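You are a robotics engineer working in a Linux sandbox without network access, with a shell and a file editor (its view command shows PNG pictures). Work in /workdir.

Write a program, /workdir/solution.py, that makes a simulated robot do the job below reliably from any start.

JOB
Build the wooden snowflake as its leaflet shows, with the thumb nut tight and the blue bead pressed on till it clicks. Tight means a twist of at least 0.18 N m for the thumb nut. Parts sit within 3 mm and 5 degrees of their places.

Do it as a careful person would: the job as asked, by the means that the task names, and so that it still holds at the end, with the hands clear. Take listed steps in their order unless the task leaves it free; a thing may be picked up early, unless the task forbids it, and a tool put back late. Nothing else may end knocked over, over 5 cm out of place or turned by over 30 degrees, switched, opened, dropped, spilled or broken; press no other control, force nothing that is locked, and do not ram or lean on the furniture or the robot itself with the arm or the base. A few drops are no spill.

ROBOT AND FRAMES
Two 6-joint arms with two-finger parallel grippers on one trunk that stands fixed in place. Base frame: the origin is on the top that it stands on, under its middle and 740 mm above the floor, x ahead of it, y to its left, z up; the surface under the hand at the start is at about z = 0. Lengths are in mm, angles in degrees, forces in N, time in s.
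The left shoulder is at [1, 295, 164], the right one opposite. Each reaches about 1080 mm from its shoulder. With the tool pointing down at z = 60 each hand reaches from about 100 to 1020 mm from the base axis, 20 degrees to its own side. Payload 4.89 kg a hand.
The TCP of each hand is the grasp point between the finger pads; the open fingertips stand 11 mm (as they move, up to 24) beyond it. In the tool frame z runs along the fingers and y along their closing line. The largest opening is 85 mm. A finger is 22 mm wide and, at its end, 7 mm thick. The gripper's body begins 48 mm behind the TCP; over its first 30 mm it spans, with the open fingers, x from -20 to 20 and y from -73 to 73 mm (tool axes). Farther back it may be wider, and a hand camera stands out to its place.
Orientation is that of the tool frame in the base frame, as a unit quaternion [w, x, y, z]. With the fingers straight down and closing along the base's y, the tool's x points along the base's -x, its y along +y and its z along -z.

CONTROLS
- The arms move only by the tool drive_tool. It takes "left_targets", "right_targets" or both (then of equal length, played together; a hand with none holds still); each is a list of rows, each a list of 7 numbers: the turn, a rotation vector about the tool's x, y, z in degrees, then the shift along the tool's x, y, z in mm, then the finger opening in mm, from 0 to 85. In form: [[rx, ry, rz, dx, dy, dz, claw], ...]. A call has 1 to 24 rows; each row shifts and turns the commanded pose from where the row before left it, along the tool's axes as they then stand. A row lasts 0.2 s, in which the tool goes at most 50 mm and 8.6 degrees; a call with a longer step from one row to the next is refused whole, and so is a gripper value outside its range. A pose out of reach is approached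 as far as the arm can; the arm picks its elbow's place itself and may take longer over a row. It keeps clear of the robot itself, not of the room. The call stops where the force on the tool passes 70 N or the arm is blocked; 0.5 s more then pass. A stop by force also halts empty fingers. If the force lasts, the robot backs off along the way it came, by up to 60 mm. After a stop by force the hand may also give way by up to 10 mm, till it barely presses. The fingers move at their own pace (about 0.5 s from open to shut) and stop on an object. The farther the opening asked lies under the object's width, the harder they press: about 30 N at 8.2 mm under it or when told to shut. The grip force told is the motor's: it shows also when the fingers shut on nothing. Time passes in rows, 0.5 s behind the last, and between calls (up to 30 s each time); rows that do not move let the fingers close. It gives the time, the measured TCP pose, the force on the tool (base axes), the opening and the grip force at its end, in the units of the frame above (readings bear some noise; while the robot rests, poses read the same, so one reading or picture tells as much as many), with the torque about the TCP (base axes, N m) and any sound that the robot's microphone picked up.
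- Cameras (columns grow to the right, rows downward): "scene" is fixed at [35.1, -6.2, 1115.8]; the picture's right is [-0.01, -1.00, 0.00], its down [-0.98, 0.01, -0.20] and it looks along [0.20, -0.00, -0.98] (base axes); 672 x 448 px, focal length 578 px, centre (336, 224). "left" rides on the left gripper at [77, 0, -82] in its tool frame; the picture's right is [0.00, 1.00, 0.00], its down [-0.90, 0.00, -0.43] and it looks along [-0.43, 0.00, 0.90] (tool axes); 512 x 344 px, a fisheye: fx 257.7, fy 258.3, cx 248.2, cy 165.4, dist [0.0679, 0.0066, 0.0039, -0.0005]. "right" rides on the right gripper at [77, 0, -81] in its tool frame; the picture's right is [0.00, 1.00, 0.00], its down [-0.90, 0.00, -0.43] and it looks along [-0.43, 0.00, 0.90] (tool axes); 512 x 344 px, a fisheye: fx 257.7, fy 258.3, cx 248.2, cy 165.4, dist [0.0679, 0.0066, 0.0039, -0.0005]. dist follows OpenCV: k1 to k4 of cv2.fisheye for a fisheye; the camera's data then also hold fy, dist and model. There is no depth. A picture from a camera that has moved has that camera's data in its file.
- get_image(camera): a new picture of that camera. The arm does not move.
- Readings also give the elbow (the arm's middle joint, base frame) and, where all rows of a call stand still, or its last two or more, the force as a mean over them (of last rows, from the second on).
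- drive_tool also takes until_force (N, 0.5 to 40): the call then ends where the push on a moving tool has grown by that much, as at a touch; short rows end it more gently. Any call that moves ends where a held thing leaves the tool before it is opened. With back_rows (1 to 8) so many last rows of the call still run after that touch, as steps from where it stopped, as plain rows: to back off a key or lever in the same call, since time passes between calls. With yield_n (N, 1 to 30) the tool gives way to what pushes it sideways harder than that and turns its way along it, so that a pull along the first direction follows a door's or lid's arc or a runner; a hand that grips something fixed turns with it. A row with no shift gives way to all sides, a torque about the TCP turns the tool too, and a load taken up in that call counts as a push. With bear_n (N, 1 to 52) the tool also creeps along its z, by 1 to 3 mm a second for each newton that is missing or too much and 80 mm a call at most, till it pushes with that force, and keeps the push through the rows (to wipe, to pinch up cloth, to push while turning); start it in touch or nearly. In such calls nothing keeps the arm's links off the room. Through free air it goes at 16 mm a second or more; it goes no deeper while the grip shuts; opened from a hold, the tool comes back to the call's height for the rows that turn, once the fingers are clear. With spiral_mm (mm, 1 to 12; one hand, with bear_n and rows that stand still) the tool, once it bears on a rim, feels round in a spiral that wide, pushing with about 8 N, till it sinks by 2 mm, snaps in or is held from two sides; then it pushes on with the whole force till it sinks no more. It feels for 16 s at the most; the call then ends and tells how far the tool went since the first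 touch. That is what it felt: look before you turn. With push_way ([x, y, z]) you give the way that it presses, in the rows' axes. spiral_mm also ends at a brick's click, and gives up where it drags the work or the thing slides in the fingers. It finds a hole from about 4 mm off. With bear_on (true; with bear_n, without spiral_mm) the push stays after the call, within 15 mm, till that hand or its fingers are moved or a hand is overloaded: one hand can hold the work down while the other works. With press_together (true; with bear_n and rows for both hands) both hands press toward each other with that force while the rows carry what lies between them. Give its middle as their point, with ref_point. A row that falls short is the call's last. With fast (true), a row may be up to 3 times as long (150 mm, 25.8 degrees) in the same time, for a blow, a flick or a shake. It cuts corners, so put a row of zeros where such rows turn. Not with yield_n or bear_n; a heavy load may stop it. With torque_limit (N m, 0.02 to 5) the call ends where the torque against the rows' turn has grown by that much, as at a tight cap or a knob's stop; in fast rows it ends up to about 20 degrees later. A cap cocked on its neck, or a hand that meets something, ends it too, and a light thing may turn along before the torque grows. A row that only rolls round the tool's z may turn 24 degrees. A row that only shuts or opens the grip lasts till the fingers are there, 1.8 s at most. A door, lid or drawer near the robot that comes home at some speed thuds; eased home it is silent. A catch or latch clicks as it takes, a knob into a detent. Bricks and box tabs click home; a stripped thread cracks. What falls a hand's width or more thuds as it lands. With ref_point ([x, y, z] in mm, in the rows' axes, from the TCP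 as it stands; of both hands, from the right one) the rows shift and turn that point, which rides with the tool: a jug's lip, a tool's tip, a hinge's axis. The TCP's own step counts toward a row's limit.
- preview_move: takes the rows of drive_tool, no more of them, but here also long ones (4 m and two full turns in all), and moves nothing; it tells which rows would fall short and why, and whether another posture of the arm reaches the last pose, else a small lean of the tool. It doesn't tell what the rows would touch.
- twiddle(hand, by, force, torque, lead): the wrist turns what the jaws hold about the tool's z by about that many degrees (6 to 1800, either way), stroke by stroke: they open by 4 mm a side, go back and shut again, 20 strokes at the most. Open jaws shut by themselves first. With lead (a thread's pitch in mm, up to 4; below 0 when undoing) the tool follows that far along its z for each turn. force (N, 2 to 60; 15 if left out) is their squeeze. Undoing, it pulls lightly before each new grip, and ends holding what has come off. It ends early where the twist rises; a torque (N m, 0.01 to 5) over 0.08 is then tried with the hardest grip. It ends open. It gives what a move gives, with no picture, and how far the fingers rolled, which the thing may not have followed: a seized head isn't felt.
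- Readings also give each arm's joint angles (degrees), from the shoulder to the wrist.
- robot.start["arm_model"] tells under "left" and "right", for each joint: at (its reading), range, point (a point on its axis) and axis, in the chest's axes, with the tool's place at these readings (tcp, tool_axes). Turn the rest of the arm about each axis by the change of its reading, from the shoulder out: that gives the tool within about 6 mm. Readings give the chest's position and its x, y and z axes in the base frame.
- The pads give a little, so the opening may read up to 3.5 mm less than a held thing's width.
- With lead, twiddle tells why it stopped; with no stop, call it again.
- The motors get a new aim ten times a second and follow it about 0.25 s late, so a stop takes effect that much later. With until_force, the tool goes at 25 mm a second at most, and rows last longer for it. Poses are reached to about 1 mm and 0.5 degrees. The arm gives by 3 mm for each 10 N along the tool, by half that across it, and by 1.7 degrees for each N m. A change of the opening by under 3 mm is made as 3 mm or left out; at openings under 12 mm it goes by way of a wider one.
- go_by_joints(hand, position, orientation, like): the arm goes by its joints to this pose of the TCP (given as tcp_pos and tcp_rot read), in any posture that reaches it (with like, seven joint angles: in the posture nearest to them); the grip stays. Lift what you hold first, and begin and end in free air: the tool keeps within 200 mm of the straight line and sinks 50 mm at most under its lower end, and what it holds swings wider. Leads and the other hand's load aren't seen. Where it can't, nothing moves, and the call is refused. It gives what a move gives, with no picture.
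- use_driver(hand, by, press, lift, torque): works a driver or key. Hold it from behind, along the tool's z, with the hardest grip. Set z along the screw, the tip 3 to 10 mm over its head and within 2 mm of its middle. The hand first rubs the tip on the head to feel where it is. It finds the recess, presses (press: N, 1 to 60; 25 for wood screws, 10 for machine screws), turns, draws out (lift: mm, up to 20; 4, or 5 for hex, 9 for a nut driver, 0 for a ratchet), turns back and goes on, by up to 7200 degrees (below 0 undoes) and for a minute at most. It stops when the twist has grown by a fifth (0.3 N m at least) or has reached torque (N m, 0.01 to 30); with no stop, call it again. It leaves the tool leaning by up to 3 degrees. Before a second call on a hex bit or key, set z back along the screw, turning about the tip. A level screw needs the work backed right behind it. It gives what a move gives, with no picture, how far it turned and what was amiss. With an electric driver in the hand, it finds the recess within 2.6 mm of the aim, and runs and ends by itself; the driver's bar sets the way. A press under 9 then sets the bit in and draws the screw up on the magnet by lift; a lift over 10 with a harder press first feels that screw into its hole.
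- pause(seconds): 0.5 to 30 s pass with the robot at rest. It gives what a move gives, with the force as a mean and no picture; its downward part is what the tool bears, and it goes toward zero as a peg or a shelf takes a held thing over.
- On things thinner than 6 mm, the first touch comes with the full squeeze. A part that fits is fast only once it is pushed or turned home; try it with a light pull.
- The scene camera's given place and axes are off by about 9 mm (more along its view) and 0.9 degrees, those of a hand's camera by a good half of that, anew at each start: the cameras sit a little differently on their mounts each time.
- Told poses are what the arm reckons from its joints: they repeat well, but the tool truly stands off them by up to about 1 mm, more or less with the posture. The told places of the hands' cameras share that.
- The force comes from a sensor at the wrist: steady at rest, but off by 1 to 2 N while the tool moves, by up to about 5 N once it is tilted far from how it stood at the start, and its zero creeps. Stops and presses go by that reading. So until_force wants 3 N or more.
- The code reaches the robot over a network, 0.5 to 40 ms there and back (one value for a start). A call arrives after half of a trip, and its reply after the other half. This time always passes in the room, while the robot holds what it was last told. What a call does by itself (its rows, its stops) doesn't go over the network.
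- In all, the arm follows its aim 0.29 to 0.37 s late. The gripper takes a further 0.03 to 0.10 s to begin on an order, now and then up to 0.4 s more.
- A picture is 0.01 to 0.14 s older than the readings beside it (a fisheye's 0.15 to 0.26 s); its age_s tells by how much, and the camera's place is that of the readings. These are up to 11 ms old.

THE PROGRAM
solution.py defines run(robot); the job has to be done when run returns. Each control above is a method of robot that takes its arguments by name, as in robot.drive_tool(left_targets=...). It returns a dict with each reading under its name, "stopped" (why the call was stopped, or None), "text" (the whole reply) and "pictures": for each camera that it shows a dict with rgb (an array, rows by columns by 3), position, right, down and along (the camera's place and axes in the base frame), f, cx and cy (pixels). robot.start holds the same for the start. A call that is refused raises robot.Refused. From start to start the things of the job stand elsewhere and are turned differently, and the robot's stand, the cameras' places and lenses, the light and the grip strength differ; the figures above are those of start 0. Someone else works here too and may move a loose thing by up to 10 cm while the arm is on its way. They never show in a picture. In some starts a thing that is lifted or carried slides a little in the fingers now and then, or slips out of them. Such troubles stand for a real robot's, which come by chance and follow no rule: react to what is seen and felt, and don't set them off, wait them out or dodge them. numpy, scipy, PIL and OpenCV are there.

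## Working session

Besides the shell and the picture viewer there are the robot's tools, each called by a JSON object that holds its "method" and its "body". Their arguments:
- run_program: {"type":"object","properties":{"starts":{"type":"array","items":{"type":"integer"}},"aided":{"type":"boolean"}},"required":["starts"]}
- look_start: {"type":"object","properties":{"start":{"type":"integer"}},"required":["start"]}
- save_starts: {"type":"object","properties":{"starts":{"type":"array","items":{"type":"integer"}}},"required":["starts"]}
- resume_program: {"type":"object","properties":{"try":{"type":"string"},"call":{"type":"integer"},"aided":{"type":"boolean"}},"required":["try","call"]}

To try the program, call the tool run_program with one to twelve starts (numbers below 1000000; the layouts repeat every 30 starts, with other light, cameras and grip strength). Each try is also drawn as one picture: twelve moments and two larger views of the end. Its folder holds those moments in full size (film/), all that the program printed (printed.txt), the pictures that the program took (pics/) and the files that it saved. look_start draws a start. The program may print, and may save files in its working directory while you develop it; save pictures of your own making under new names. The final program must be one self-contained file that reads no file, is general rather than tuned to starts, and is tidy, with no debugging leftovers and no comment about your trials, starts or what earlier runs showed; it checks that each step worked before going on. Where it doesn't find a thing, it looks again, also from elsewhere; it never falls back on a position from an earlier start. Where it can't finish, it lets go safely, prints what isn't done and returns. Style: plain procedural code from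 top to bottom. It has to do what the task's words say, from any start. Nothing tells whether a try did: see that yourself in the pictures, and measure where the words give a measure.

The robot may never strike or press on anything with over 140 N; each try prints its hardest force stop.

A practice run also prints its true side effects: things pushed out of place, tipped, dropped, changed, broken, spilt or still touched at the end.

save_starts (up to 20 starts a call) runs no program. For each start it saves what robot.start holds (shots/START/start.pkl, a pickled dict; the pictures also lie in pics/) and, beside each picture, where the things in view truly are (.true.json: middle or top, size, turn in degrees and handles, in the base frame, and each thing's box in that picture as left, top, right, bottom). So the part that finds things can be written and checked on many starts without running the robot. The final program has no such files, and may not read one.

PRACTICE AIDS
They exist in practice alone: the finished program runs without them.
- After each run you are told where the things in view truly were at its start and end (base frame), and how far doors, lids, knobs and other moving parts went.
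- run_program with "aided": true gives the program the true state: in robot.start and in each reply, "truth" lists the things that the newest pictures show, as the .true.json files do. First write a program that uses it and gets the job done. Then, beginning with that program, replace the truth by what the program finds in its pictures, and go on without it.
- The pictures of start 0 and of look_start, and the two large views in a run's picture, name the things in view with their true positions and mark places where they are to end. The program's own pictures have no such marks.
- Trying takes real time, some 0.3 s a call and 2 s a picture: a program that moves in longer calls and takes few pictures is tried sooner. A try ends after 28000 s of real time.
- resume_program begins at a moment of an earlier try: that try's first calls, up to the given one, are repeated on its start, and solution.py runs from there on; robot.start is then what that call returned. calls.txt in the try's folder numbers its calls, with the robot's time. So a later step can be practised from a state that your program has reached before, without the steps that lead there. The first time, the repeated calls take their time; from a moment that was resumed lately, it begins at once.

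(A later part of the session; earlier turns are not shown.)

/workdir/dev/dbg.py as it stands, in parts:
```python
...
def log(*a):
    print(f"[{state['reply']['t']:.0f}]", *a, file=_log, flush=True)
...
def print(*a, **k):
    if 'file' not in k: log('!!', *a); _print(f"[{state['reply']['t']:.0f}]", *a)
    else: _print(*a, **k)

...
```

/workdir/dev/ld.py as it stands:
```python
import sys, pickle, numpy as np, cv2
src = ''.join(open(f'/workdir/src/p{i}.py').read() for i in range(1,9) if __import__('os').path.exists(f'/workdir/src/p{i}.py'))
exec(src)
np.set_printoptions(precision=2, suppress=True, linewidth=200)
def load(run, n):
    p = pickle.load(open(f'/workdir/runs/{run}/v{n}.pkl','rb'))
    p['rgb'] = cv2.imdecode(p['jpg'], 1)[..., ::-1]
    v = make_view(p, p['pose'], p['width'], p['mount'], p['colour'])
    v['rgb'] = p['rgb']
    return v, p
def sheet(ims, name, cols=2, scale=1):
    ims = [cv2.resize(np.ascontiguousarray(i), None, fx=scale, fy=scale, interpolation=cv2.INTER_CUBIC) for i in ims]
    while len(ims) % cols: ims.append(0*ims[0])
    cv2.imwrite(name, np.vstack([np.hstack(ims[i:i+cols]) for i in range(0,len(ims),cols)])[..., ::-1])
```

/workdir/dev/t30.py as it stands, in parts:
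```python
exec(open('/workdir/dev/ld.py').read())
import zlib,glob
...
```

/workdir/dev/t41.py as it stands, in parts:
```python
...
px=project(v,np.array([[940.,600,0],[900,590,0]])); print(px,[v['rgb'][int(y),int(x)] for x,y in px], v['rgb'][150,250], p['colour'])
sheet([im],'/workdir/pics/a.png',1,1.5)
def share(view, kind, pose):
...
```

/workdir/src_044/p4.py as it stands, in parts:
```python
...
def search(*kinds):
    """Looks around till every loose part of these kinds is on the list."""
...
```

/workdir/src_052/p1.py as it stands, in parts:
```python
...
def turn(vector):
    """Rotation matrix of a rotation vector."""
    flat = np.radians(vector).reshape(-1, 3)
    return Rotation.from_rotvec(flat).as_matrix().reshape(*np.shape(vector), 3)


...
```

{"method": "run_program", "body": {"starts": [107,108,109,110,111,112,113,114,115,116,117,118]}}

```text
start 107: the program ran to its end; ended at 1128 s after 724 calls; force stops 0; side effects: none; picture: runs/052_start107/film.png
truly, at the start (base frame, mm): snowflake hub middle [374.0, -259.0, 25.0], turned 89.0 degrees; long snowflake arm middle [363.0, -14.0, 6.0], turned -159.0 degrees; short snowflake arm middle [196.0, -301.0, 6.0], turned -4.0 degrees; long snowflake arm middle [389.0, 81.0, 6.0], turned 4.0 degrees; short snowflake arm middle [226.0, -400.0, 6.0], turned 106.0 degrees; long snowflake arm middle [209.0, 150.0, 6.0], turned 29.0 degrees; short snowflake arm middle [322.0, -595.0, 6.0], turned 20.0 degrees; long snowflake arm middle [161.0, 245.0, 6.0], turned -17.0 degrees; short snowflake arm middle [290.0, -493.0, 6.0], turned 95.0 degrees; long snowflake arm middle [248.0, -109.0, 6.0], turned 94.0 degrees; short snowflake arm middle [579.0, -484.0, 6.0], turned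 -78.0 degrees; long snowflake arm middle [462.0, -53.0, 6.0], turned -89.0 degrees; short snowflake arm middle [282.0, -227.0, 6.0], turned -89.0 degrees; long snowflake arm middle [557.0, 79.0, 6.0], turned 17.0 degrees; short snowflake arm middle [522.0, -476.0, 6.0], turned -102.0 degrees; long snowflake arm middle [654.0, 171.0, 6.0], turned -162.0 degrees
truly, at the end (base frame, mm): snowflake hub middle [252.0, -77.0, 25.0], turned 87.0 degrees; long snowflake arm middle [188.0, -8.0, 6.0], turned 132.0 degrees; short snowflake arm middle [329.0, -49.0, 6.0], turned 22.0 degrees; long snowflake arm middle [247.0, -171.0, 6.0], turned -92.0 degrees; short snowflake arm middle [177.0, -42.0, 6.0], turned 155.0 degrees; long snowflake arm middle [321.0, -13.0, 6.0], turned 44.0 degrees; short snowflake arm middle [175.0, -104.0, 6.0], turned -160.0 degrees; long snowflake arm middle [182.0, -140.0, 6.0], turned -138.0 degrees; short snowflake arm middle [223.0, 0.0, 6.0], turned 111.0 degrees; long snowflake arm middle [255.0, 16.0, 6.0], turned 89.0 degrees; short snowflake arm middle [279.0, -154.0, 6.0], turned -69.0 degrees; long snowflake arm middle [315.0, -146.0, 6.0], turned -47.0 degrees; short snowflake arm middle [326.0, -112.0, 6.0], turned -23.0 degrees; long snowflake arm middle [347.0, -81.0, 6.0], turned -1.0 degrees; short snowflake arm middle [217.0, -151.0, 6.0], turned -115.0 degrees; long snowflake arm middle [157.0, -72.0, 6.0], turned 177.0 degrees
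[1123] The snowflake is built.

start 108: the program ran to its end; ended at 1254 s after 783 calls; force stops 0; side effects: none; picture: runs/052_start108/film.png
truly, at the start (base frame, mm): snowflake hub middle [258.0, -16.0, 25.0], turned 84.0 degrees; long snowflake arm middle [479.0, 156.0, 6.0], turned -121.0 degrees; short snowflake arm middle [291.0, -134.0, 6.0], turned -15.0 degrees; long snowflake arm middle [332.0, 255.0, 6.0], turned 4.0 degrees; short snowflake arm middle [452.0, 56.0, 6.0], turned -160.0 degrees; long snowflake arm middle [209.0, 149.0, 6.0], turned -68.0 degrees; short snowflake arm middle [529.0, -415.0, 6.0], turned -141.0 degrees; long snowflake arm middle [207.0, 367.0, 6.0], turned -178.0 degrees; short snowflake arm middle [415.0, -368.0, 6.0], turned 31.0 degrees; long snowflake arm middle [363.0, 359.0, 6.0], turned 48.0 degrees; short snowflake arm middle [478.0, -43.0, 6.0], turned -162.0 degrees; long snowflake arm middle [331.0, 150.0, 6.0], turned -9.0 degrees; short snowflake arm middle [653.0, -205.0, 6.0], turned -60.0 degrees; long snowflake arm middle [614.0, 364.0, 6.0], turned -175.0 degrees; short snowflake arm middle [212.0, -394.0, 6.0], turned -56.0 degrees; long snowflake arm middle [511.0, 462.0, 6.0], turned -121.0 degrees
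truly, at the end (base frame, mm): snowflake hub middle [260.0, -20.0, 25.0], turned 82.0 degrees; long snowflake arm middle [247.0, -112.0, 6.0], turned -98.0 degrees; short snowflake arm middle [281.0, -98.0, 6.0], turned -75.0 degrees; long snowflake arm middle [335.0, 37.0, 6.0], turned 38.0 degrees; short snowflake arm middle [189.0, 23.0, 6.0], turned 150.0 degrees; long snowflake arm middle [204.0, 56.0, 6.0], turned 127.0 degrees; short snowflake arm middle [219.0, -89.0, 6.0], turned -120.0 degrees; long snowflake arm middle [317.0, -94.0, 6.0], turned -52.0 degrees; short snowflake arm middle [331.0, -61.0, 6.0], turned -29.0 degrees; long snowflake arm middle [274.0, 74.0, 6.0], turned 82.0 degrees; short snowflake arm middle [181.0, -40.0, 6.0], turned -165.0 degrees; long snowflake arm middle [354.0, -33.0, 6.0], turned -7.0 degrees; short snowflake arm middle [340.0, 1.0, 6.0], turned 16.0 degrees; long snowflake arm middle [185.0, -75.0, 6.0], turned -143.0 degrees; short snowflake arm middle [239.0, 60.0, 6.0], turned 106.0 degrees; long snowflake arm middle [167.0, -5.0, 6.0], turned 171.0 degrees
[1250] The snowflake is built.

start 109: the program ran to its end; ended at 1108 s after 712 calls; force stops 0; side effects: none; picture: runs/052_start109/film.png
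truly, at the start (base frame, mm): snowflake hub middle [372.0, -85.0, 25.0], turned -87.0 degrees; long snowflake arm middle [216.0, 120.0, 6.0], turned -168.0 degrees; short snowflake arm middle [312.0, -220.0, 6.0], turned -27.0 degrees; long snowflake arm middle [407.0, 71.0, 6.0], turned -1.0 degrees; short snowflake arm middle [314.0, -339.0, 6.0], turned 72.0 degrees; long snowflake arm middle [576.0, 332.0, 6.0], turned -56.0 degrees; short snowflake arm middle [387.0, -431.0, 6.0], turned -174.0 degrees; long snowflake arm middle [215.0, 184.0, 6.0], turned 0.0 degrees; short snowflake arm middle [227.0, -406.0, 6.0], turned 114.0 degrees; long snowflake arm middle [425.0, 195.0, 6.0], turned -27.0 degrees; short snowflake arm middle [168.0, -234.0, 6.0], turned 128.0 degrees; long snowflake arm middle [261.0, 3.0, 6.0], turned 84.0 degrees; short snowflake arm middle [128.0, -95.0, 6.0], turned -38.0 degrees; long snowflake arm middle [102.0, 209.0, 6.0], turned 81.0 degrees; short snowflake arm middle [618.0, -381.0, 6.0], turned -167.0 degrees; long snowflake arm middle [211.0, 312.0, 6.0], turned 176.0 degrees
truly, at the end (base frame, mm): snowflake hub middle [371.0, -85.0, 25.0], turned -90.0 degrees; long snowflake arm middle [277.0, -86.0, 6.0], turned -179.0 degrees; short snowflake arm middle [339.0, -9.0, 6.0], turned 112.0 degrees; long snowflake arm middle [438.0, -152.0, 6.0], turned -46.0 degrees; short snowflake arm middle [296.0, -54.0, 6.0], turned 157.0 degrees; long snowflake arm middle [305.0, -151.0, 6.0], turned -135.0 degrees; short snowflake arm middle [295.0, -115.0, 6.0], turned -160.0 degrees; long snowflake arm middle [437.0, -17.0, 6.0], turned 46.0 degrees; short snowflake arm middle [446.0, -52.0, 6.0], turned 24.0 degrees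; long snowflake arm middle [466.0, -85.0, 6.0], turned 0.0 degrees; short snowflake arm middle [403.0, -10.0, 6.0], turned 65.0 degrees; long snowflake arm middle [371.0, 9.0, 6.0], turned 90.0 degrees; short snowflake arm middle [402.0, -161.0, 6.0], turned -69.0 degrees; long snowflake arm middle [305.0, -18.0, 6.0], turned 135.0 degrees; short snowflake arm middle [339.0, -160.0, 6.0], turned -113.0 degrees; long snowflake arm middle [372.0, -179.0, 6.0], turned -90.0 degrees
[1103] The snowflake is built.

start 110: the program ran to its end; ended at 1230 s after 761 calls; force stops 0; side effects: none; picture: runs/052_start110/film.png
truly, at the start (base frame, mm): snowflake hub middle [435.0, 122.0, 25.0], turned 148.0 degrees; long snowflake arm middle [476.0, 372.0, 6.0], turned -163.0 degrees; short snowflake arm middle [232.0, 25.0, 6.0], turned -79.0 degrees; long snowflake arm middle [181.0, 245.0, 6.0], turned -173.0 degrees; short snowflake arm middle [160.0, -75.0, 6.0], turned 11.0 degrees; long snowflake arm middle [235.0, 439.0, 6.0], turned -4.0 degrees; short snowflake arm middle [340.0, -109.0, 6.0], turned -162.0 degrees; long snowflake arm middle [275.0, 505.0, 6.0], turned 11.0 degrees; short snowflake arm middle [421.0, -367.0, 6.0], turned -83.0 degrees; long snowflake arm middle [362.0, 304.0, 6.0], turned -94.0 degrees; short snowflake arm middle [463.0, -41.0, 6.0], turned 36.0 degrees; long snowflake arm middle [221.0, 139.0, 6.0], turned -26.0 degrees; short snowflake arm middle [387.0, -210.0, 6.0], turned -106.0 degrees; long snowflake arm middle [187.0, 345.0, 6.0], turned 166.0 degrees; short snowflake arm middle [257.0, -432.0, 6.0], turned -27.0 degrees; long snowflake arm middle [536.0, 470.0, 6.0], turned -33.0 degrees
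truly, at the end (base frame, mm): snowflake hub middle [376.0, 147.0, 25.0], turned 145.0 degrees; long snowflake arm middle [299.0, 201.0, 6.0], turned 146.0 degrees; short snowflake arm middle [359.0, 67.0, 6.0], turned -100.0 degrees; long snowflake arm middle [431.0, 225.0, 6.0], turned 56.0 degrees; short snowflake arm middle [456.0, 130.0, 6.0], turned -10.0 degrees; long snowflake arm middle [324.0, 70.0, 6.0], turned -123.0 degrees; short snowflake arm middle [308.0, 103.0, 6.0], turned -145.0 degrees; long snowflake arm middle [470.0, 164.0, 6.0], turned 11.0 degrees; short snowflake arm middle [447.0, 192.0, 6.0], turned 34.0 degrees; long snowflake arm middle [284.0, 130.0, 6.0], turned -168.0 degrees; short snowflake arm middle [331.0, 216.0, 6.0], turned 124.0 degrees; long snowflake arm middle [393.0, 55.0, 6.0], turned -79.0 degrees; short snowflake arm middle [421.0, 79.0, 6.0], turned -55.0 degrees; long snowflake arm middle [359.0, 240.0, 6.0], turned 101.0 degrees; short snowflake arm middle [394.0, 228.0, 6.0], turned 79.0 degrees; long snowflake arm middle [454.0, 94.0, 6.0], turned -34.0 degrees
[220] fit_arm: the arm did not drop into its pocket
[342] fit_arm: the long part slipped out
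[465] fit_arm: the part slipped out
[558] fit_arm: the arm has shifted in the fingers
[730] fit_arm: the part slipped out
[1135] press_bead: the bead has shifted in the fingers
[1147] press_bead: the bead part is not where it was
[1225] The snowflake is built.

start 111: the program ran to its end; ended at 1225 s after 790 calls; force stops 0; side effects: none; picture: runs/052_start111/film.png
truly, at the start (base frame, mm): snowflake hub middle [310.0, 121.0, 25.0], turned 82.0 degrees; long snowflake arm middle [564.0, 336.0, 6.0], turned 85.0 degrees; short snowflake arm middle [391.0, -361.0, 6.0], turned 37.0 degrees; long snowflake arm middle [121.0, 146.0, 6.0], turned 136.0 degrees; short snowflake arm middle [137.0, 35.0, 6.0], turned -76.0 degrees; long snowflake arm middle [455.0, 365.0, 6.0], turned -17.0 degrees; short snowflake arm middle [320.0, -285.0, 6.0], turned 85.0 degrees; long snowflake arm middle [249.0, 449.0, 6.0], turned -3.0 degrees; short snowflake arm middle [236.0, -23.0, 6.0], turned -7.0 degrees; long snowflake arm middle [437.0, 123.0, 6.0], turned 75.0 degrees; short snowflake arm middle [437.0, -18.0, 6.0], turned 140.0 degrees; long snowflake arm middle [377.0, 262.0, 6.0], turned -159.0 degrees; short snowflake arm middle [374.0, -520.0, 6.0], turned 144.0 degrees; long snowflake arm middle [205.0, 300.0, 6.0], turned 153.0 degrees; short snowflake arm middle [243.0, -135.0, 6.0], turned -174.0 degrees; long snowflake arm middle [408.0, 438.0, 6.0], turned -178.0 degrees
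truly, at the end (base frame, mm): snowflake hub middle [328.0, 48.0, 25.0], turned 80.0 degrees; long snowflake arm middle [382.0, -28.0, 6.0], turned -54.0 degrees; short snowflake arm middle [407.0, 67.0, 6.0], turned 15.0 degrees; long snowflake arm middle [273.0, 125.0, 6.0], turned 126.0 degrees; short snowflake arm middle [397.0, 6.0, 6.0], turned -30.0 degrees; long snowflake arm middle [251.0, -7.0, 6.0], turned -144.0 degrees; short snowflake arm middle [371.0, 118.0, 6.0], turned 60.0 degrees; long snowflake arm middle [312.0, -44.0, 6.0], turned -99.0 degrees; short snowflake arm middle [346.0, -31.0, 6.0], turned -76.0 degrees; long snowflake arm middle [420.0, 33.0, 6.0], turned -8.0 degrees; short snowflake arm middle [258.0, 92.0, 6.0], turned 149.0 degrees; long snowflake arm middle [235.0, 64.0, 6.0], turned 171.0 degrees; short snowflake arm middle [309.0, 129.0, 6.0], turned 105.0 degrees; long snowflake arm middle [404.0, 103.0, 6.0], turned 37.0 degrees; short snowflake arm middle [249.0, 30.0, 6.0], turned -166.0 degrees; long snowflake arm middle [343.0, 141.0, 6.0], turned 82.0 degrees
[200] fit_arm: the fingers missed the long part
[378] fit_arm: the part slipped out
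[773] fit_arm: the fingers missed the short part
[1220] The snowflake is built.

start 112: the program ran to its end; ended at 1290 s after 827 calls; force stops 0; side effects: none; picture: runs/052_start112/film.png
truly, at the start (base frame, mm): snowflake hub middle [349.0, -66.0, 25.0], turned -145.0 degrees; long snowflake arm middle [502.0, 74.0, 6.0], turned 97.0 degrees; short snowflake arm middle [270.0, -199.0, 6.0], turned 31.0 degrees; long snowflake arm middle [227.0, 106.0, 6.0], turned -150.0 degrees; short snowflake arm middle [625.0, -382.0, 6.0], turned -125.0 degrees; long snowflake arm middle [396.0, 280.0, 6.0], turned 21.0 degrees; short snowflake arm middle [175.0, -425.0, 6.0], turned 110.0 degrees; long snowflake arm middle [322.0, 425.0, 6.0], turned -2.0 degrees; short snowflake arm middle [99.0, -256.0, 6.0], turned 30.0 degrees; long snowflake arm middle [387.0, 152.0, 6.0], turned 175.0 degrees; short snowflake arm middle [174.0, -27.0, 6.0], turned 63.0 degrees; long snowflake arm middle [582.0, 309.0, 6.0], turned -170.0 degrees; short snowflake arm middle [89.0, -89.0, 6.0], turned -106.0 degrees; long snowflake arm middle [443.0, 362.0, 6.0], turned -1.0 degrees; short snowflake arm middle [299.0, -360.0, 6.0], turned -176.0 degrees; long snowflake arm middle [108.0, 248.0, 6.0], turned 48.0 degrees
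truly, at the end (base frame, mm): snowflake hub middle [355.0, -66.0, 25.0], turned -149.0 degrees; long snowflake arm middle [376.0, 27.0, 6.0], turned 78.0 degrees; short snowflake arm middle [435.0, -52.0, 6.0], turned 12.0 degrees; long snowflake arm middle [263.0, -43.0, 6.0], turned 166.0 degrees; short snowflake arm middle [367.0, -146.0, 6.0], turned -82.0 degrees; long snowflake arm middle [434.0, -16.0, 6.0], turned 33.0 degrees; short snowflake arm middle [274.0, -80.0, 6.0], turned -169.0 degrees; long snowflake arm middle [446.0, -87.0, 6.0], turned -12.0 degrees; short snowflake arm middle [290.0, -18.0, 6.0], turned 143.0 degrees; long snowflake arm middle [306.0, 14.0, 6.0], turned 122.0 degrees; short snowflake arm middle [341.0, 14.0, 6.0], turned 101.0 degrees; long snowflake arm middle [332.0, -157.0, 6.0], turned -105.0 degrees; short snowflake arm middle [402.0, 1.0, 6.0], turned 56.0 degrees; long snowflake arm middle [274.0, -114.0, 6.0], turned -150.0 degrees; short snowflake arm middle [306.0, -131.0, 6.0], turned -129.0 degrees; long snowflake arm middle [404.0, -146.0, 6.0], turned -58.0 degrees
[126] fit_arm: the part slipped out
[331] fit_arm: the part slipped out
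[777] fit_arm: no short part can be reached
[1286] The snowflake is built.

start 113: the program ran to its end; ended at 1190 s after 776 calls; force stops 0; side effects: none; picture: runs/052_start113/film.png
truly, at the start (base frame, mm): snowflake hub middle [346.0, -66.0, 25.0], turned 35.0 degrees; long snowflake arm middle [275.0, 235.0, 6.0], turned 36.0 degrees; short snowflake arm middle [472.0, -408.0, 6.0], turned -36.0 degrees; long snowflake arm middle [196.0, 96.0, 6.0], turned -100.0 degrees; short snowflake arm middle [183.0, -410.0, 6.0], turned -140.0 degrees; long snowflake arm middle [284.0, 354.0, 6.0], turned -1.0 degrees; short snowflake arm middle [164.0, -7.0, 6.0], turned 5.0 degrees; long snowflake arm middle [276.0, 425.0, 6.0], turned -18.0 degrees; short snowflake arm middle [108.0, -214.0, 6.0], turned -36.0 degrees; long snowflake arm middle [367.0, 100.0, 6.0], turned -61.0 degrees; short snowflake arm middle [489.0, 36.0, 6.0], turned -124.0 degrees; long snowflake arm middle [437.0, 234.0, 6.0], turned -57.0 degrees; short snowflake arm middle [482.0, -68.0, 6.0], turned -57.0 degrees; long snowflake arm middle [419.0, 358.0, 6.0], turned -5.0 degrees; short snowflake arm middle [207.0, -164.0, 6.0], turned -44.0 degrees; long snowflake arm middle [627.0, 407.0, 6.0], turned -170.0 degrees
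truly, at the end (base frame, mm): snowflake hub middle [345.0, -65.0, 25.0], turned 31.0 degrees; long snowflake arm middle [426.0, -16.0, 6.0], turned 32.0 degrees; short snowflake arm middle [426.0, -52.0, 6.0], turned 10.0 degrees; long snowflake arm middle [265.0, -114.0, 6.0], turned -148.0 degrees; short snowflake arm middle [333.0, 16.0, 6.0], turned 100.0 degrees; long snowflake arm middle [368.0, 26.0, 6.0], turned 77.0 degrees; short snowflake arm middle [394.0, 1.0, 6.0], turned 55.0 degrees; long snowflake arm middle [253.0, -43.0, 6.0], turned 167.0 degrees; short snowflake arm middle [279.0, -17.0, 6.0], turned 145.0 degrees; long snowflake arm middle [437.0, -87.0, 6.0], turned -13.0 degrees; short snowflake arm middle [297.0, -131.0, 6.0], turned -124.0 degrees; long snowflake arm middle [395.0, -144.0, 6.0], turned -57.0 degrees; short snowflake arm middle [412.0, -113.0, 6.0], turned -34.0 degrees; long snowflake arm middle [324.0, -156.0, 6.0], turned -103.0 degrees; short snowflake arm middle [358.0, -146.0, 6.0], turned -79.0 degrees; long snowflake arm middle [296.0, 16.0, 6.0], turned 122.0 degrees
[159] fit_arm: the fingers missed the short part
[1086] press_bead: no bead part can be reached
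[1090] press_bead: no bead part can be reached
[1185] The snowflake is built.

start 114: the program ran to its end; ended at 1121 s after 744 calls; force stops 0; side effects: none; picture: runs/052_start114/film.png
truly, at the start (base frame, mm): snowflake hub middle [323.0, -279.0, 25.0], turned 52.0 degrees; long snowflake arm middle [285.0, 13.0, 6.0], turned -48.0 degrees; short snowflake arm middle [421.0, -663.0, 6.0], turned 128.0 degrees; long snowflake arm middle [186.0, -88.0, 6.0], turned -171.0 degrees; short snowflake arm middle [182.0, -348.0, 6.0], turned 20.0 degrees; long snowflake arm middle [219.0, 168.0, 6.0], turned -25.0 degrees; short snowflake arm middle [475.0, -273.0, 6.0], turned -169.0 degrees; long snowflake arm middle [153.0, 266.0, 6.0], turned 164.0 degrees; short snowflake arm middle [331.0, -416.0, 6.0], turned 174.0 degrees; long snowflake arm middle [467.0, -178.0, 6.0], turned 69.0 degrees; short snowflake arm middle [304.0, -121.0, 6.0], turned 37.0 degrees; long snowflake arm middle [414.0, 12.0, 6.0], turned -25.0 degrees; short snowflake arm middle [419.0, -522.0, 6.0], turned 121.0 degrees; long snowflake arm middle [385.0, 140.0, 6.0], turned 28.0 degrees; short snowflake arm middle [201.0, -522.0, 6.0], turned 1.0 degrees; long snowflake arm middle [592.0, 118.0, 6.0], turned 62.0 degrees
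truly, at the end (base frame, mm): snowflake hub middle [301.0, -75.0, 25.0], turned 48.0 degrees; long snowflake arm middle [294.0, 18.0, 6.0], turned 95.0 degrees; short snowflake arm middle [337.0, -148.0, 6.0], turned -62.0 degrees; long snowflake arm middle [230.0, -14.0, 6.0], turned 140.0 degrees; short snowflake arm middle [375.0, -39.0, 6.0], turned 28.0 degrees; long snowflake arm middle [239.0, -146.0, 6.0], turned -130.0 degrees; short snowflake arm middle [227.0, -112.0, 6.0], turned -152.0 degrees; long snowflake arm middle [207.0, -82.0, 6.0], turned -175.0 degrees; short snowflake arm middle [264.0, -2.0, 6.0], turned 118.0 degrees; long snowflake arm middle [363.0, -4.0, 6.0], turned 50.0 degrees; short snowflake arm middle [379.0, -102.0, 6.0], turned -17.0 degrees; long snowflake arm middle [308.0, -169.0, 6.0], turned -85.0 degrees; short snowflake arm middle [223.0, -49.0, 6.0], turned 162.0 degrees; long snowflake arm middle [394.0, -69.0, 6.0], turned 5.0 degrees; short snowflake arm middle [327.0, 3.0, 6.0], turned 73.0 degrees; long snowflake arm middle [372.0, -137.0, 6.0], turned -40.0 degrees
[96] fit_arm: the fingers missed the short part
[279] fit_arm: the arm did not drop into its pocket
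[1116] The snowflake is built.

start 115: the program ran to its end; ended at 1207 s after 799 calls; force stops 0; side effects: none; picture: runs/052_start115/film.png
truly, at the start (base frame, mm): snowflake hub middle [398.0, 28.0, 25.0], turned 95.0 degrees; long snowflake arm middle [380.0, 255.0, 6.0], turned 28.0 degrees; short snowflake arm middle [119.0, -143.0, 6.0], turned -159.0 degrees; long snowflake arm middle [249.0, 71.0, 6.0], turned 11.0 degrees; short snowflake arm middle [275.0, -435.0, 6.0], turned -165.0 degrees; long snowflake arm middle [329.0, 168.0, 6.0], turned -178.0 degrees; short snowflake arm middle [456.0, -115.0, 6.0], turned -115.0 degrees; long snowflake arm middle [208.0, 256.0, 6.0], turned -27.0 degrees; short snowflake arm middle [270.0, -275.0, 6.0], turned 5.0 degrees; long snowflake arm middle [198.0, 400.0, 6.0], turned 153.0 degrees; short snowflake arm middle [127.0, 33.0, 6.0], turned 133.0 degrees; long snowflake arm middle [544.0, 358.0, 6.0], turned 103.0 degrees; short snowflake arm middle [626.0, -300.0, 6.0], turned 60.0 degrees; long snowflake arm middle [371.0, 370.0, 6.0], turned -4.0 degrees; short snowflake arm middle [657.0, -426.0, 6.0], turned 166.0 degrees; long snowflake arm middle [435.0, 439.0, 6.0], turned 0.0 degrees
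truly, at the end (base frame, mm): snowflake hub middle [352.0, 50.0, 25.0], turned 91.0 degrees; long snowflake arm middle [418.0, 117.0, 6.0], turned 45.0 degrees; short snowflake arm middle [385.0, -26.0, 6.0], turned -66.0 degrees; long snowflake arm middle [284.0, 115.0, 6.0], turned 136.0 degrees; short snowflake arm middle [382.0, 126.0, 6.0], turned 67.0 degrees; long snowflake arm middle [287.0, -19.0, 6.0], turned -133.0 degrees; short snowflake arm middle [322.0, -27.0, 6.0], turned -111.0 degrees; long snowflake arm middle [420.0, -16.0, 6.0], turned -44.0 degrees; short snowflake arm middle [427.0, 81.0, 6.0], turned 21.0 degrees; long snowflake arm middle [350.0, 144.0, 6.0], turned 90.0 degrees; short snowflake arm middle [319.0, 125.0, 6.0], turned 113.0 degrees; long snowflake arm middle [257.0, 48.0, 6.0], turned -179.0 degrees; short snowflake arm middle [276.0, 16.0, 6.0], turned -156.0 degrees; long snowflake arm middle [446.0, 51.0, 6.0], turned 0.0 degrees; short snowflake arm middle [276.0, 79.0, 6.0], turned 158.0 degrees; long snowflake arm middle [354.0, -45.0, 6.0], turned -89.0 degrees
[142] fit_arm: the part slipped out
[257] fit_arm: the arm did not drop into its pocket
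[293] fit_arm: the long part is not where it was
[435] fit_arm: the long part slipped out
[502] fit_arm: the part slipped out
[1202] The snowflake is built.

start 116: the program ran to its end; ended at 1094 s after 714 calls; force stops 0; side effects: none; picture: runs/052_start116/film.png
truly, at the start (base frame, mm): snowflake hub middle [284.0, 96.0, 25.0], turned -154.0 degrees; long snowflake arm middle [465.0, 155.0, 6.0], turned 179.0 degrees; short snowflake arm middle [236.0, -161.0, 6.0], turned -43.0 degrees; long snowflake arm middle [153.0, 148.0, 6.0], turned -105.0 degrees; short snowflake arm middle [102.0, -221.0, 6.0], turned -67.0 degrees; long snowflake arm middle [244.0, 257.0, 6.0], turned 12.0 degrees; short snowflake arm middle [524.0, -342.0, 6.0], turned 77.0 degrees; long snowflake arm middle [208.0, 435.0, 6.0], turned 7.0 degrees; short snowflake arm middle [273.0, -271.0, 6.0], turned 68.0 degrees; long snowflake arm middle [539.0, 336.0, 6.0], turned 100.0 degrees; short snowflake arm middle [446.0, 60.0, 6.0], turned -23.0 degrees; long snowflake arm middle [429.0, 237.0, 6.0], turned 13.0 degrees; short snowflake arm middle [560.0, -245.0, 6.0], turned -47.0 degrees; long snowflake arm middle [345.0, 356.0, 6.0], turned -174.0 degrees; short snowflake arm middle [433.0, -128.0, 6.0], turned 86.0 degrees; long snowflake arm middle [448.0, 457.0, 6.0], turned -160.0 degrees
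truly, at the end (base frame, mm): snowflake hub middle [276.0, 51.0, 25.0], turned -158.0 degrees; long snowflake arm middle [189.0, 15.0, 6.0], turned -157.0 degrees; short snowflake arm middle [218.0, -7.0, 6.0], turned -134.0 degrees; long snowflake arm middle [190.0, 87.0, 6.0], turned 158.0 degrees; short snowflake arm middle [359.0, 51.0, 6.0], turned 1.0 degrees; long snowflake arm middle [312.0, -36.0, 6.0], turned -67.0 degrees; short snowflake arm middle [194.0, 51.0, 6.0], turned -179.0 degrees; long snowflake arm middle [363.0, 15.0, 6.0], turned -22.0 degrees; short snowflake arm middle [218.0, 109.0, 6.0], turned 137.0 degrees; long snowflake arm middle [313.0, 138.0, 6.0], turned 68.0 degrees; short snowflake arm middle [276.0, 133.0, 6.0], turned 92.0 degrees; long snowflake arm middle [363.0, 87.0, 6.0], turned 23.0 degrees; short snowflake arm middle [276.0, -31.0, 6.0], turned -89.0 degrees; long snowflake arm middle [240.0, 138.0, 6.0], turned 113.0 degrees; short snowflake arm middle [335.0, 109.0, 6.0], turned 46.0 degrees; long snowflake arm middle [240.0, -36.0, 6.0], turned -112.0 degrees
[128] fit_arm: the fingers missed the short part
[1089] The snowflake is built.

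start 117: the program ran to its end; ended at 1187 s after 802 calls; force stops 0; side effects: none; picture: runs/052_start117/film.png
truly, at the start (base frame, mm): snowflake hub middle [237.0, -77.0, 25.0], turned 63.0 degrees; long snowflake arm middle [168.0, 114.0, 6.0], turned 83.0 degrees; short snowflake arm middle [396.0, -216.0, 6.0], turned 20.0 degrees; long snowflake arm middle [349.0, 127.0, 6.0], turned -45.0 degrees; short snowflake arm middle [502.0, -176.0, 6.0], turned 83.0 degrees; long snowflake arm middle [137.0, 256.0, 6.0], turned -163.0 degrees; short snowflake arm middle [351.0, -419.0, 6.0], turned -142.0 degrees; long snowflake arm middle [281.0, 322.0, 6.0], turned 6.0 degrees; short snowflake arm middle [231.0, -228.0, 6.0], turned 153.0 degrees; long snowflake arm middle [428.0, 230.0, 6.0], turned -9.0 degrees; short snowflake arm middle [387.0, 12.0, 6.0], turned -134.0 degrees; long snowflake arm middle [427.0, 339.0, 6.0], turned -23.0 degrees; short snowflake arm middle [277.0, -292.0, 6.0], turned -177.0 degrees; long snowflake arm middle [262.0, 465.0, 6.0], turned -169.0 degrees; short snowflake arm middle [180.0, -385.0, 6.0], turned 60.0 degrees; long snowflake arm middle [488.0, 428.0, 6.0], turned 11.0 degrees
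truly, at the end (base frame, mm): snowflake hub middle [300.0, -51.0, 25.0], turned 58.0 degrees; long snowflake arm middle [279.0, 41.0, 6.0], turned 102.0 degrees; short snowflake arm middle [381.0, -65.0, 6.0], turned -10.0 degrees; long snowflake arm middle [380.0, -101.0, 6.0], turned -32.0 degrees; short snowflake arm middle [220.0, -39.0, 6.0], turned 171.0 degrees; long snowflake arm middle [219.0, -2.0, 6.0], turned 149.0 degrees; short snowflake arm middle [287.0, -132.0, 6.0], turned -98.0 degrees; long snowflake arm middle [322.0, -143.0, 6.0], turned -76.0 degrees; short snowflake arm middle [366.0, -4.0, 6.0], turned 35.0 degrees; long snowflake arm middle [391.0, -32.0, 6.0], turned 11.0 degrees; short snowflake arm middle [234.0, -100.0, 6.0], turned -143.0 degrees; long snowflake arm middle [208.0, -74.0, 6.0], turned -166.0 degrees; short snowflake arm middle [313.0, 30.0, 6.0], turned 80.0 degrees; long snowflake arm middle [251.0, -131.0, 6.0], turned -121.0 degrees; short snowflake arm middle [252.0, 15.0, 6.0], turned 126.0 degrees; long snowflake arm middle [350.0, 30.0, 6.0], turned 59.0 degrees
[132] fit_arm: the part slipped out
[312] fit_arm: no room for this grip on the long part
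[399] fit_arm: no long part can be reached
[666] fit_arm: the short part slipped out
[735] fit_arm: the arm has shifted in the fingers
[1182] The snowflake is built.

start 118: the program ran to its end; ended at 1654 s after 974 calls; force stops 0; side effects: none; picture: runs/052_start118/film.png
truly, at the start (base frame, mm): snowflake hub middle [373.0, -33.0, 25.0], turned 21.0 degrees; long snowflake arm middle [211.0, 183.0, 6.0], turned 2.0 degrees; short snowflake arm middle [188.0, -131.0, 6.0], turned 11.0 degrees; long snowflake arm middle [108.0, 253.0, 6.0], turned -12.0 degrees; short snowflake arm middle [189.0, -360.0, 6.0], turned -57.0 degrees; long snowflake arm middle [237.0, 354.0, 6.0], turned 17.0 degrees; short snowflake arm middle [94.0, -171.0, 6.0], turned -142.0 degrees; long snowflake arm middle [255.0, 446.0, 6.0], turned -4.0 degrees; short snowflake arm middle [156.0, -243.0, 6.0], turned -175.0 degrees; long snowflake arm middle [192.0, 80.0, 6.0], turned -23.0 degrees; short snowflake arm middle [143.0, -82.0, 6.0], turned 172.0 degrees; long snowflake arm middle [342.0, 242.0, 6.0], turned -3.0 degrees; short snowflake arm middle [436.0, -472.0, 6.0], turned 35.0 degrees; long snowflake arm middle [381.0, 357.0, 6.0], turned 4.0 degrees; short snowflake arm middle [268.0, -263.0, 6.0], turned 22.0 degrees; long snowflake arm middle [389.0, 122.0, 6.0], turned 53.0 degrees
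truly, at the end (base frame, mm): snowflake hub middle [326.0, 25.0, 25.0], turned 21.0 degrees; long snowflake arm middle [364.0, 111.0, 6.0], turned 66.0 degrees; short snowflake arm middle [267.0, -31.0, 6.0], turned -137.0 degrees; long snowflake arm middle [293.0, 113.0, 6.0], turned 111.0 degrees; short snowflake arm middle [408.0, 22.0, 6.0], turned -2.0 degrees; long snowflake arm middle [241.0, 64.0, 6.0], turned 156.0 degrees; short snowflake arm middle [324.0, -56.0, 6.0], turned -92.0 degrees; long snowflake arm middle [239.0, -9.0, 6.0], turned -158.0 degrees; short snowflake arm middle [250.0, 106.0, 6.0], turned 133.0 degrees; long snowflake arm middle [412.0, -13.0, 6.0], turned -24.0 degrees; short snowflake arm middle [385.0, 81.0, 6.0], turned 43.0 degrees; long snowflake arm middle [360.0, -62.0, 6.0], turned -69.0 degrees; short snowflake arm middle [245.0, 27.0, 6.0], turned 178.0 degrees; long snowflake arm middle [288.0, -60.0, 6.0], turned -114.0 degrees; short snowflake arm middle [328.0, 107.0, 6.0], turned 88.0 degrees; long snowflake arm middle [414.0, 59.0, 6.0], turned 21.0 degrees
[434] fit_arm: the hub is not where it was
[463] fit_arm: the hub is not where it was
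[581] fit_arm: the hub is not where it was
[610] fit_arm: the hub is not where it was
[700] fit_arm: the hub is not where it was
[731] fit_arm: the hub is not where it was
[826] fit_arm: the hub is not where it was
[858] fit_arm: the hub is not where it was
[945] fit_arm: the hub is not where it was
[972] fit_arm: the hub is not where it was
[1015] fit_arm: the hub is not where it was
[1045] fit_arm: the hub is not where it was
[1072] fit_arm: the hub is not where it was
[1110] fit_arm: the hub is not where it was
[1139] fit_arm: the hub is not where it was
[1166] fit_arm: the hub is not where it was
[1265] fit_arm: the hub is not where it was
[1296] fit_arm: the hub is not where it was
[1345] fit_arm: the hub is not where it was
[1373] fit_arm: the hub is not where it was
[1400] fit_arm: the hub is not where it was
[1440] fit_arm: the hub is not where it was
[1470] fit_arm: the hub is not where it was
[1499] fit_arm: the hub is not where it was
[1548] fit_arm: the hub is not where it was
[1577] fit_arm: the hub is not where it was
[1602] fit_arm: the hub is not where it was
[1645] fit_arm: the hub is not where it was
[1645] Stopping, because fit_arm does not succeed. Not done: short arms, cover, thumb nut, bead, last check.
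```

```bash
cd /workdir; sed -n '/^\[39[0-9]\]/,/^\[49[0-9]\]/p' runs/052_start118/log.txt | cut -c1-130 | head -50; grep -B2 'hub is not' runs/052_start118/log.txt | grep 'fit .* hub' | cut -c1-110 | head -30; grep calib runs/052_start118/log.txt
```

```text
[395] took left long [339.06 264.94 -29.67] cost 0 w 35.6 24.0 [-6.46 -0.06 24.7 ]
[395] plan left 3 [[334.0, 271.0, 55.0], [153.0, 162.0, 55.0], [219.0, 73.0, 55.0]]
[401]   fit 43 long d [0.22 0.43] 0.85 z -0.1 [-0.15 -0.06] vis 0.89 fit 1.0 62
[401]   fit 43 long d [0.22 0.43] 0.85 z -0.1 [-0.15 -0.06] vis 0.89 fit 1.0 62
[401]   fit 43 hub d [-0.08 -0.15] 0.05 z 0.0 [0. 0.] vis 0.54 fit 1.0 402
[401] hub 43 [325.96  25.29  20.93]
[401] obs 43 left [293.  41. 139.] seen s list bchnssssssss
[403]   lineup 0.0 [ 0.73 -0.02] -0.05
[406]   fit 44 long d [-0.25 -0.11] -0.05 z -0.0 [ 0. -0.] vis 0.7 fit 1.0 20
[409] SEATED left 6
[420] obs 45 right [ 229. -276.  169.] seen sss list bchnssssssss
[428] took right short [ 267.38 -262.58   22.07] cost 0 w 19.7 24.0 [30.1  -0.11 26.3 ]
[428] plan right 3 [[295.0, -251.0, 57.0], [233.0, -154.0, 57.0], [229.0, 128.0, 56.0]]
[434]   fit 46 short d [1.2  0.36] 0.37 z -0.27 [-0.06  0.04] vis 0.97 fit 0.97 76
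[434]   fit 46 short d [1.2  0.36] 0.37 z -0.27 [-0.06  0.04] vis 0.97 fit 0.97 76
[434]   fit 46 hub d [0. 0.] 0.0 z 0.0 [0. 0.] vis 0.0 fit 0.0 352
[434] !! fit_arm: the hub is not where it was
[434] plan right 3 [[229.0, 128.0, 56.0], [211.0, 163.0, 67.0], [424.0, 314.0, 56.0]]
[442] put [440. 290. 126.]
[446]   fit 47 hub d [ 0.78 -0.05] 0.1 z 0.0 [0. 0.] vis 1.0 fit 1.0 352
[446] hub 47 [324.71  25.52  21.1 ]
[446] obs 47 right [394.   5. 268.] seen sssb list bchnssssssss
[451] obs 48 right [460. 256. 168.] seen s list bchnssssssss
[458] took right short [439.32 290.04 125.52] cost 0 w 19.7 24.4 [30.2  -0.13 26.2 ]
[458] plan right 4 [[422.0, 314.0, 56.0], [367.0, 312.0, 56.0], [225.0, 146.0, 56.0], [227.0, 128.0, 56.0]]
[463]   fit 49 short d [0.3  0.11] 0.76 z 0.44 [-0.02  0.02] vis 0.97 fit 0.99 76
[463]   fit 49 short d [0.31 0.11] 0.76 z 0.44 [-0.02  0.02] vis 0.97 fit 0.99 76
[463]   fit 49 hub d [0. 0.] 0.0 z 0.0 [0. 0.] vis 0.0 fit 0.0 352
[463] !! fit_arm: the hub is not where it was
[463] plan right 3 [[227.0, 128.0, 56.0], [240.0, 177.0, 56.0], [346.0, 268.0, 56.0]]
[471] put [365.   245.   131.29]
[480]   fit 50 hub d [-0.89 -0.04] -0.06 z -0.0 [0. 0.] vis 1.0 fit 1.0 352
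[480] hub 50 [325.89  25.16  20.94]
[480] obs 50 left [241.  74. 300.] seen ssssssn list bchnssssssss
[485] obs 51 left [ 127. -143.  186.] seen ssssb list bchnssssssss
[492] took left short [ 186.83 -130.6    11.65] cost 0 w 19.7 24.3 [29.55 -0.05 26.3 ]
[434]   fit 46 hub d [0. 0.] 0.0 z 0.0 [0. 0.] vis 0.0 fit 0.0 352
[463]   fit 49 hub d [0. 0.] 0.0 z 0.0 [0. 0.] vis 0.0 fit 0.0 352
[581]   fit 61 hub d [-0.  0.] 1.47 z 0.0 [ 0. -0.] vis 0.01 fit 1.0 250
[610]   fit 64 hub d [0. 0.] 0.0 z 0.0 [0. 0.] vis 0.0 fit 0.0 250
[700]   fit 71 hub d [-0.57  0.15] -0.07 z 0.0 [0. 0.] vis 0.08 fit 1.0 216
[731]   fit 74 hub d [0. 0.] 0.0 z 0.0 [0. 0.] vis 0.0 fit 0.0 216
[826]   fit 81 hub d [-0.63  0.08] -0.1 z 0.0 [0. 0.] vis 0.09 fit 1.0 182
[858]   fit 84 hub d [0. 0.] 0.0 z 0.0 [0. 0.] vis 0.0 fit 0.0 182
[945]   fit 91 hub d [-0.84  0.01] -0.35 z -0.0 [-0. -0.] vis 0.11 fit 1.0 148
[972]   fit 94 hub d [-0.07  0.16] 0.67 z -0.0 [ 0. -0.] vis 0.02 fit 1.0 148
[1015]   fit 97 hub d [-0.7   0.06] -0.18 z -0.0 [-0. -0.] vis 0.1 fit 1.0 148
[1045]   fit 100 hub d [0. 0.] 0.0 z 0.0 [0. 0.] vis 0.0 fit 0.0 148
[1072]   fit 103 hub d [-0.7   0.13] -0.19 z 0.0 [0. 0.] vis 0.1 fit 1.0 148
[1110]   fit 106 hub d [0. 0.] 0.0 z 0.0 [0. 0.] vis 0.0 fit 0.0 148
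[1139]   fit 109 hub d [0. 0.] 0.0 z 0.0 [0. 0.] vis 0.0 fit 0.0 148
[1166]   fit 112 hub d [-0.13  0.3 ] 0.06 z -0.0 [-0. -0.] vis 0.01 fit 1.0 148
[1265]   fit 119 hub d [-0.85 -0.04] -0.39 z 0.0 [0. 0.] vis 0.16 fit 1.0 114
[1296]   fit 122 hub d [-0.68  0.01] -0.53 z -0.0 [-0. -0.] vis 0.1 fit 1.0 114
[1345]   fit 125 hub d [-0.7   0.03] -0.2 z 0.0 [0. 0.] vis 0.14 fit 1.0 114
[1373]   fit 128 hub d [0. 0.] 0.0 z 0.0 [0. 0.] vis 0.0 fit 0.0 114
[1400]   fit 131 hub d [-0.1   0.15] 0.52 z -0.0 [ 0. -0.] vis 0.05 fit 1.0 114
[1440]   fit 134 hub d [-0.91 -0.03] -0.4 z 0.0 [-0.  0.] vis 0.14 fit 1.0 114
[1470]   fit 137 hub d [0. 0.] 0.0 z 0.0 [0. 0.] vis 0.0 fit 0.0 114
[1499]   fit 140 hub d [-0.74  0.04] -0.21 z -0.0 [-0. -0.] vis 0.14 fit 1.0 114
[1548]   fit 143 hub d [0. 0.] 0.0 z 0.0 [0. 0.] vis 0.0 fit 0.0 114
[1577]   fit 146 hub d [0. 0.] 0.0 z 0.0 [0. 0.] vis 0.0 fit 0.0 114
[1602]   fit 149 hub d [0. 0.] 0.0 z 0.0 [0. 0.] vis 0.0 fit 0.0 114
[1645]   fit 152 hub d [-0.61  0.07] -0.64 z 0.0 [0. 0.] vis 0.12 fit 0.86 114
[25] calib left [-0.05 -3.23 -5.21 -0.26 -0.24  0.47] [373.35 -32.51  20.87]
[54] calib right [ 2.85  7.58 20.15 -0.21 -0.04  0.41] [371.94 -32.38  20.99]
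```

```bash
cd /workdir && cat > /tmp/t.py <<'E'
exec(open('/workdir/dev/ld.py').read())
ims=[]
for n in (46,71,125,43):
    v,p=load('052_start118',n)
    im=v['rgb'].copy(); im[v['clear']<0.5]=im[v['clear']<0.5]*[1,0.5,0.5]
    cv2.putText(im,str(n),(4,16),0,0.5,(255,0,0),1); ims.append(im)
    pos,ax=p['pose']; print(n,(v['told'][0]-pos)@ax,(v['position']-pos)@ax, v['centre'],v['focal'], np.degrees(np.arccos((ax.T@v['axes'])[2,2])))
sheet(ims,'/workdir/pics/a.png',2,1.2)
E
python /tmp/t.py; for f in runs/0{47,49,52}_start*/log.txt; do grep -A2 -E 'fit [0-9]+ short d' $f | grep -E 'fit [0-9]+ hub' | awk -v f=$f '{v=$(NF-3)*$NF; if(m==""||v<m)m=v} END{printf "%s %.0f; ", substr(f,15,3), m}'; done
```

```text
46 [ 77.43   0.46 -80.19] [ 61.94   3.32 -65.25] [248.2 165.4] [257.7 258.3] 25.638364295366006
71 [ 76.95   0.74 -80.58] [ 61.45   3.61 -65.64] [248.2 165.4] [257.7 258.3] 25.623202034034684
125 [ 77.07   0.54 -80.52] [ 61.57   3.4  -65.58] [248.2 165.4] [257.7 258.3] 25.65219759371128
43 [ 76.99   0.32 -81.6 ] [ 82.15   0.26 -84.92] [248.2 165.4] [257.7 258.3] 25.711483241507082
83/ 40; 84/ 44; 85/ 41; 86/ 54; 87/ 48; 88/ 35; 89/ 59; 90/ 47; 91/ 47; 92/ 48; 93/ 47; 94/ 50; 100 42; 101 46; 102 59; 103 48; 104 42; 105 41; 106 44; 95/ 48; 96/ 46; 97/ 55; 98/ 31; 99/ 46; 107 53; 108 46; 109 46; 110 42; 111 46; 112 31; 113 45; 114 53; 115 54; 116 41; 117 53; 118 0; 
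```

View /workdir/pics/a.png

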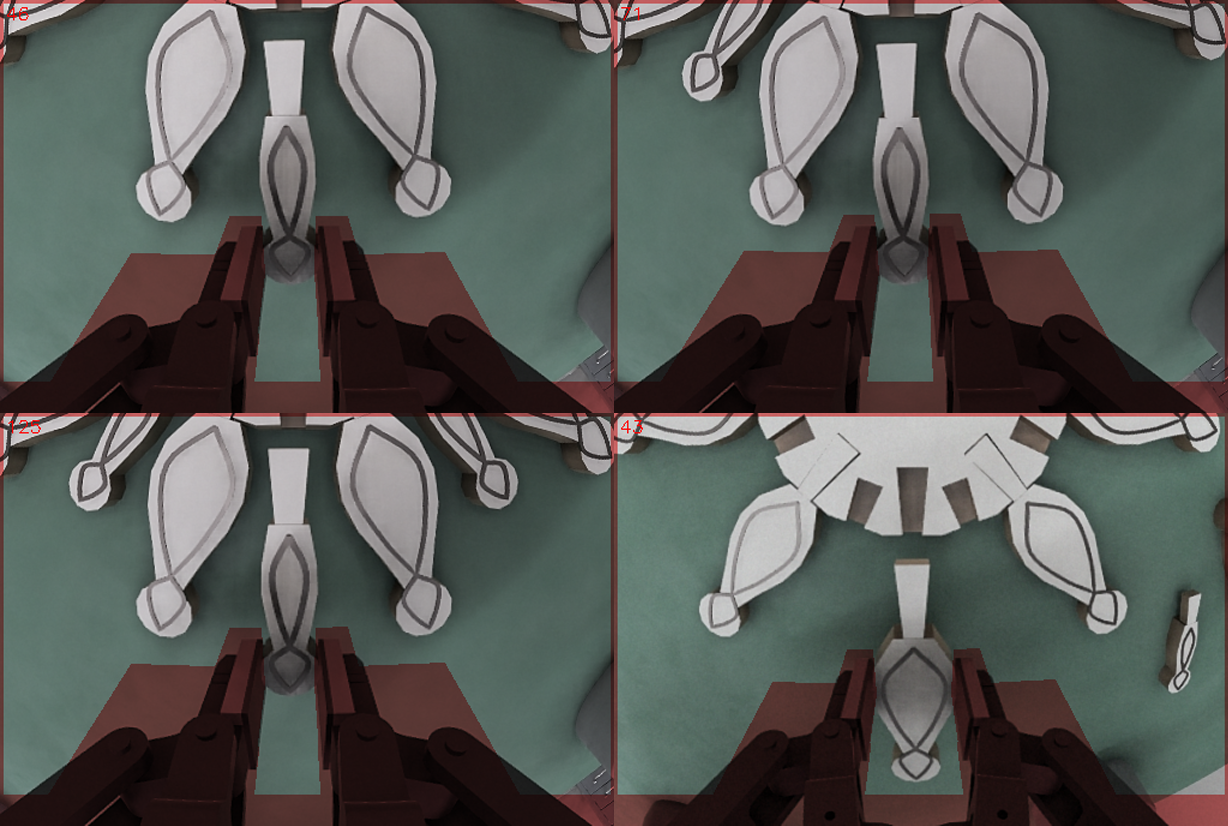

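```bash
cd /workdir && cat > /tmp/t.py <<'E'
exec(open('/workdir/dev/ld.py').read())
import glob,re
v,p=load('052_start118',46); pos,ax=p['pose']
c0=(v['told'][0]-pos)@ax; A0=ax.T@v['told'][1]
def reach(m):
    c=c0+A0@m[:3]; A=A0@turn(m[3:6]); ray=A@[0,-np.sin(np.radians(35)),np.cos(np.radians(35))]
    return c[0]+(44-c[2])*ray[0]/ray[2]
print('nominal',reach(np.zeros(6)))
M={}
for f in sorted(glob.glob('/workdir/runs/0[2-5]*/log.txt')):
    for l in open(f):
        g=re.search(r'calib (left|right) \[([^\]]*)\]',l)
        if g:
            m=np.array(g[2].split(),float)
            if len(m)>=6: M[(f.split('start')[1].split('/')[0],g[1])]=m[:6]
a=np.array(list(M.values())); print(len(a),a.mean(0),a.std(0),a.min(0),a.max(0))
r={k:reach(m) for k,m in M.items()}
print([(k,round(r[k])) for k in sorted(r,key=r.get)[:12]], np.std(list(r.values())), max(r.values()))
print([(k,round(M[k][2])) for k in sorted(M,key=lambda k:M[k][2])[:4]])
E
python /tmp/t.py
```

```text
nominal 98.37797120533259
172 [ 0.32  0.32 -0.23 -0.12  0.07  0.01] [3.22 3.14 6.15 0.32 0.33 0.3 ] [ -9.3   -8.83 -16.11  -1.17  -0.9   -0.84] [ 9.06  8.3  20.15  0.82  0.94  0.76]
[(('118', 'right'), 80), (('52', 'right'), 86), (('46', 'left'), 88), (('112', 'left'), 88), (('51', 'left'), 88), (('88', 'left'), 89), (('5', 'right'), 89), (('98', 'left'), 90), (('48', 'left'), 90), (('4', 'right'), 92), (('48', 'right'), 92), (('83', 'right'), 92)] 4.405403105466415 110.25106845451306
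[(('12', 'right'), -16), (('87', 'right'), -13), (('1', 'right'), -13), (('22', 'left'), -12)]
```

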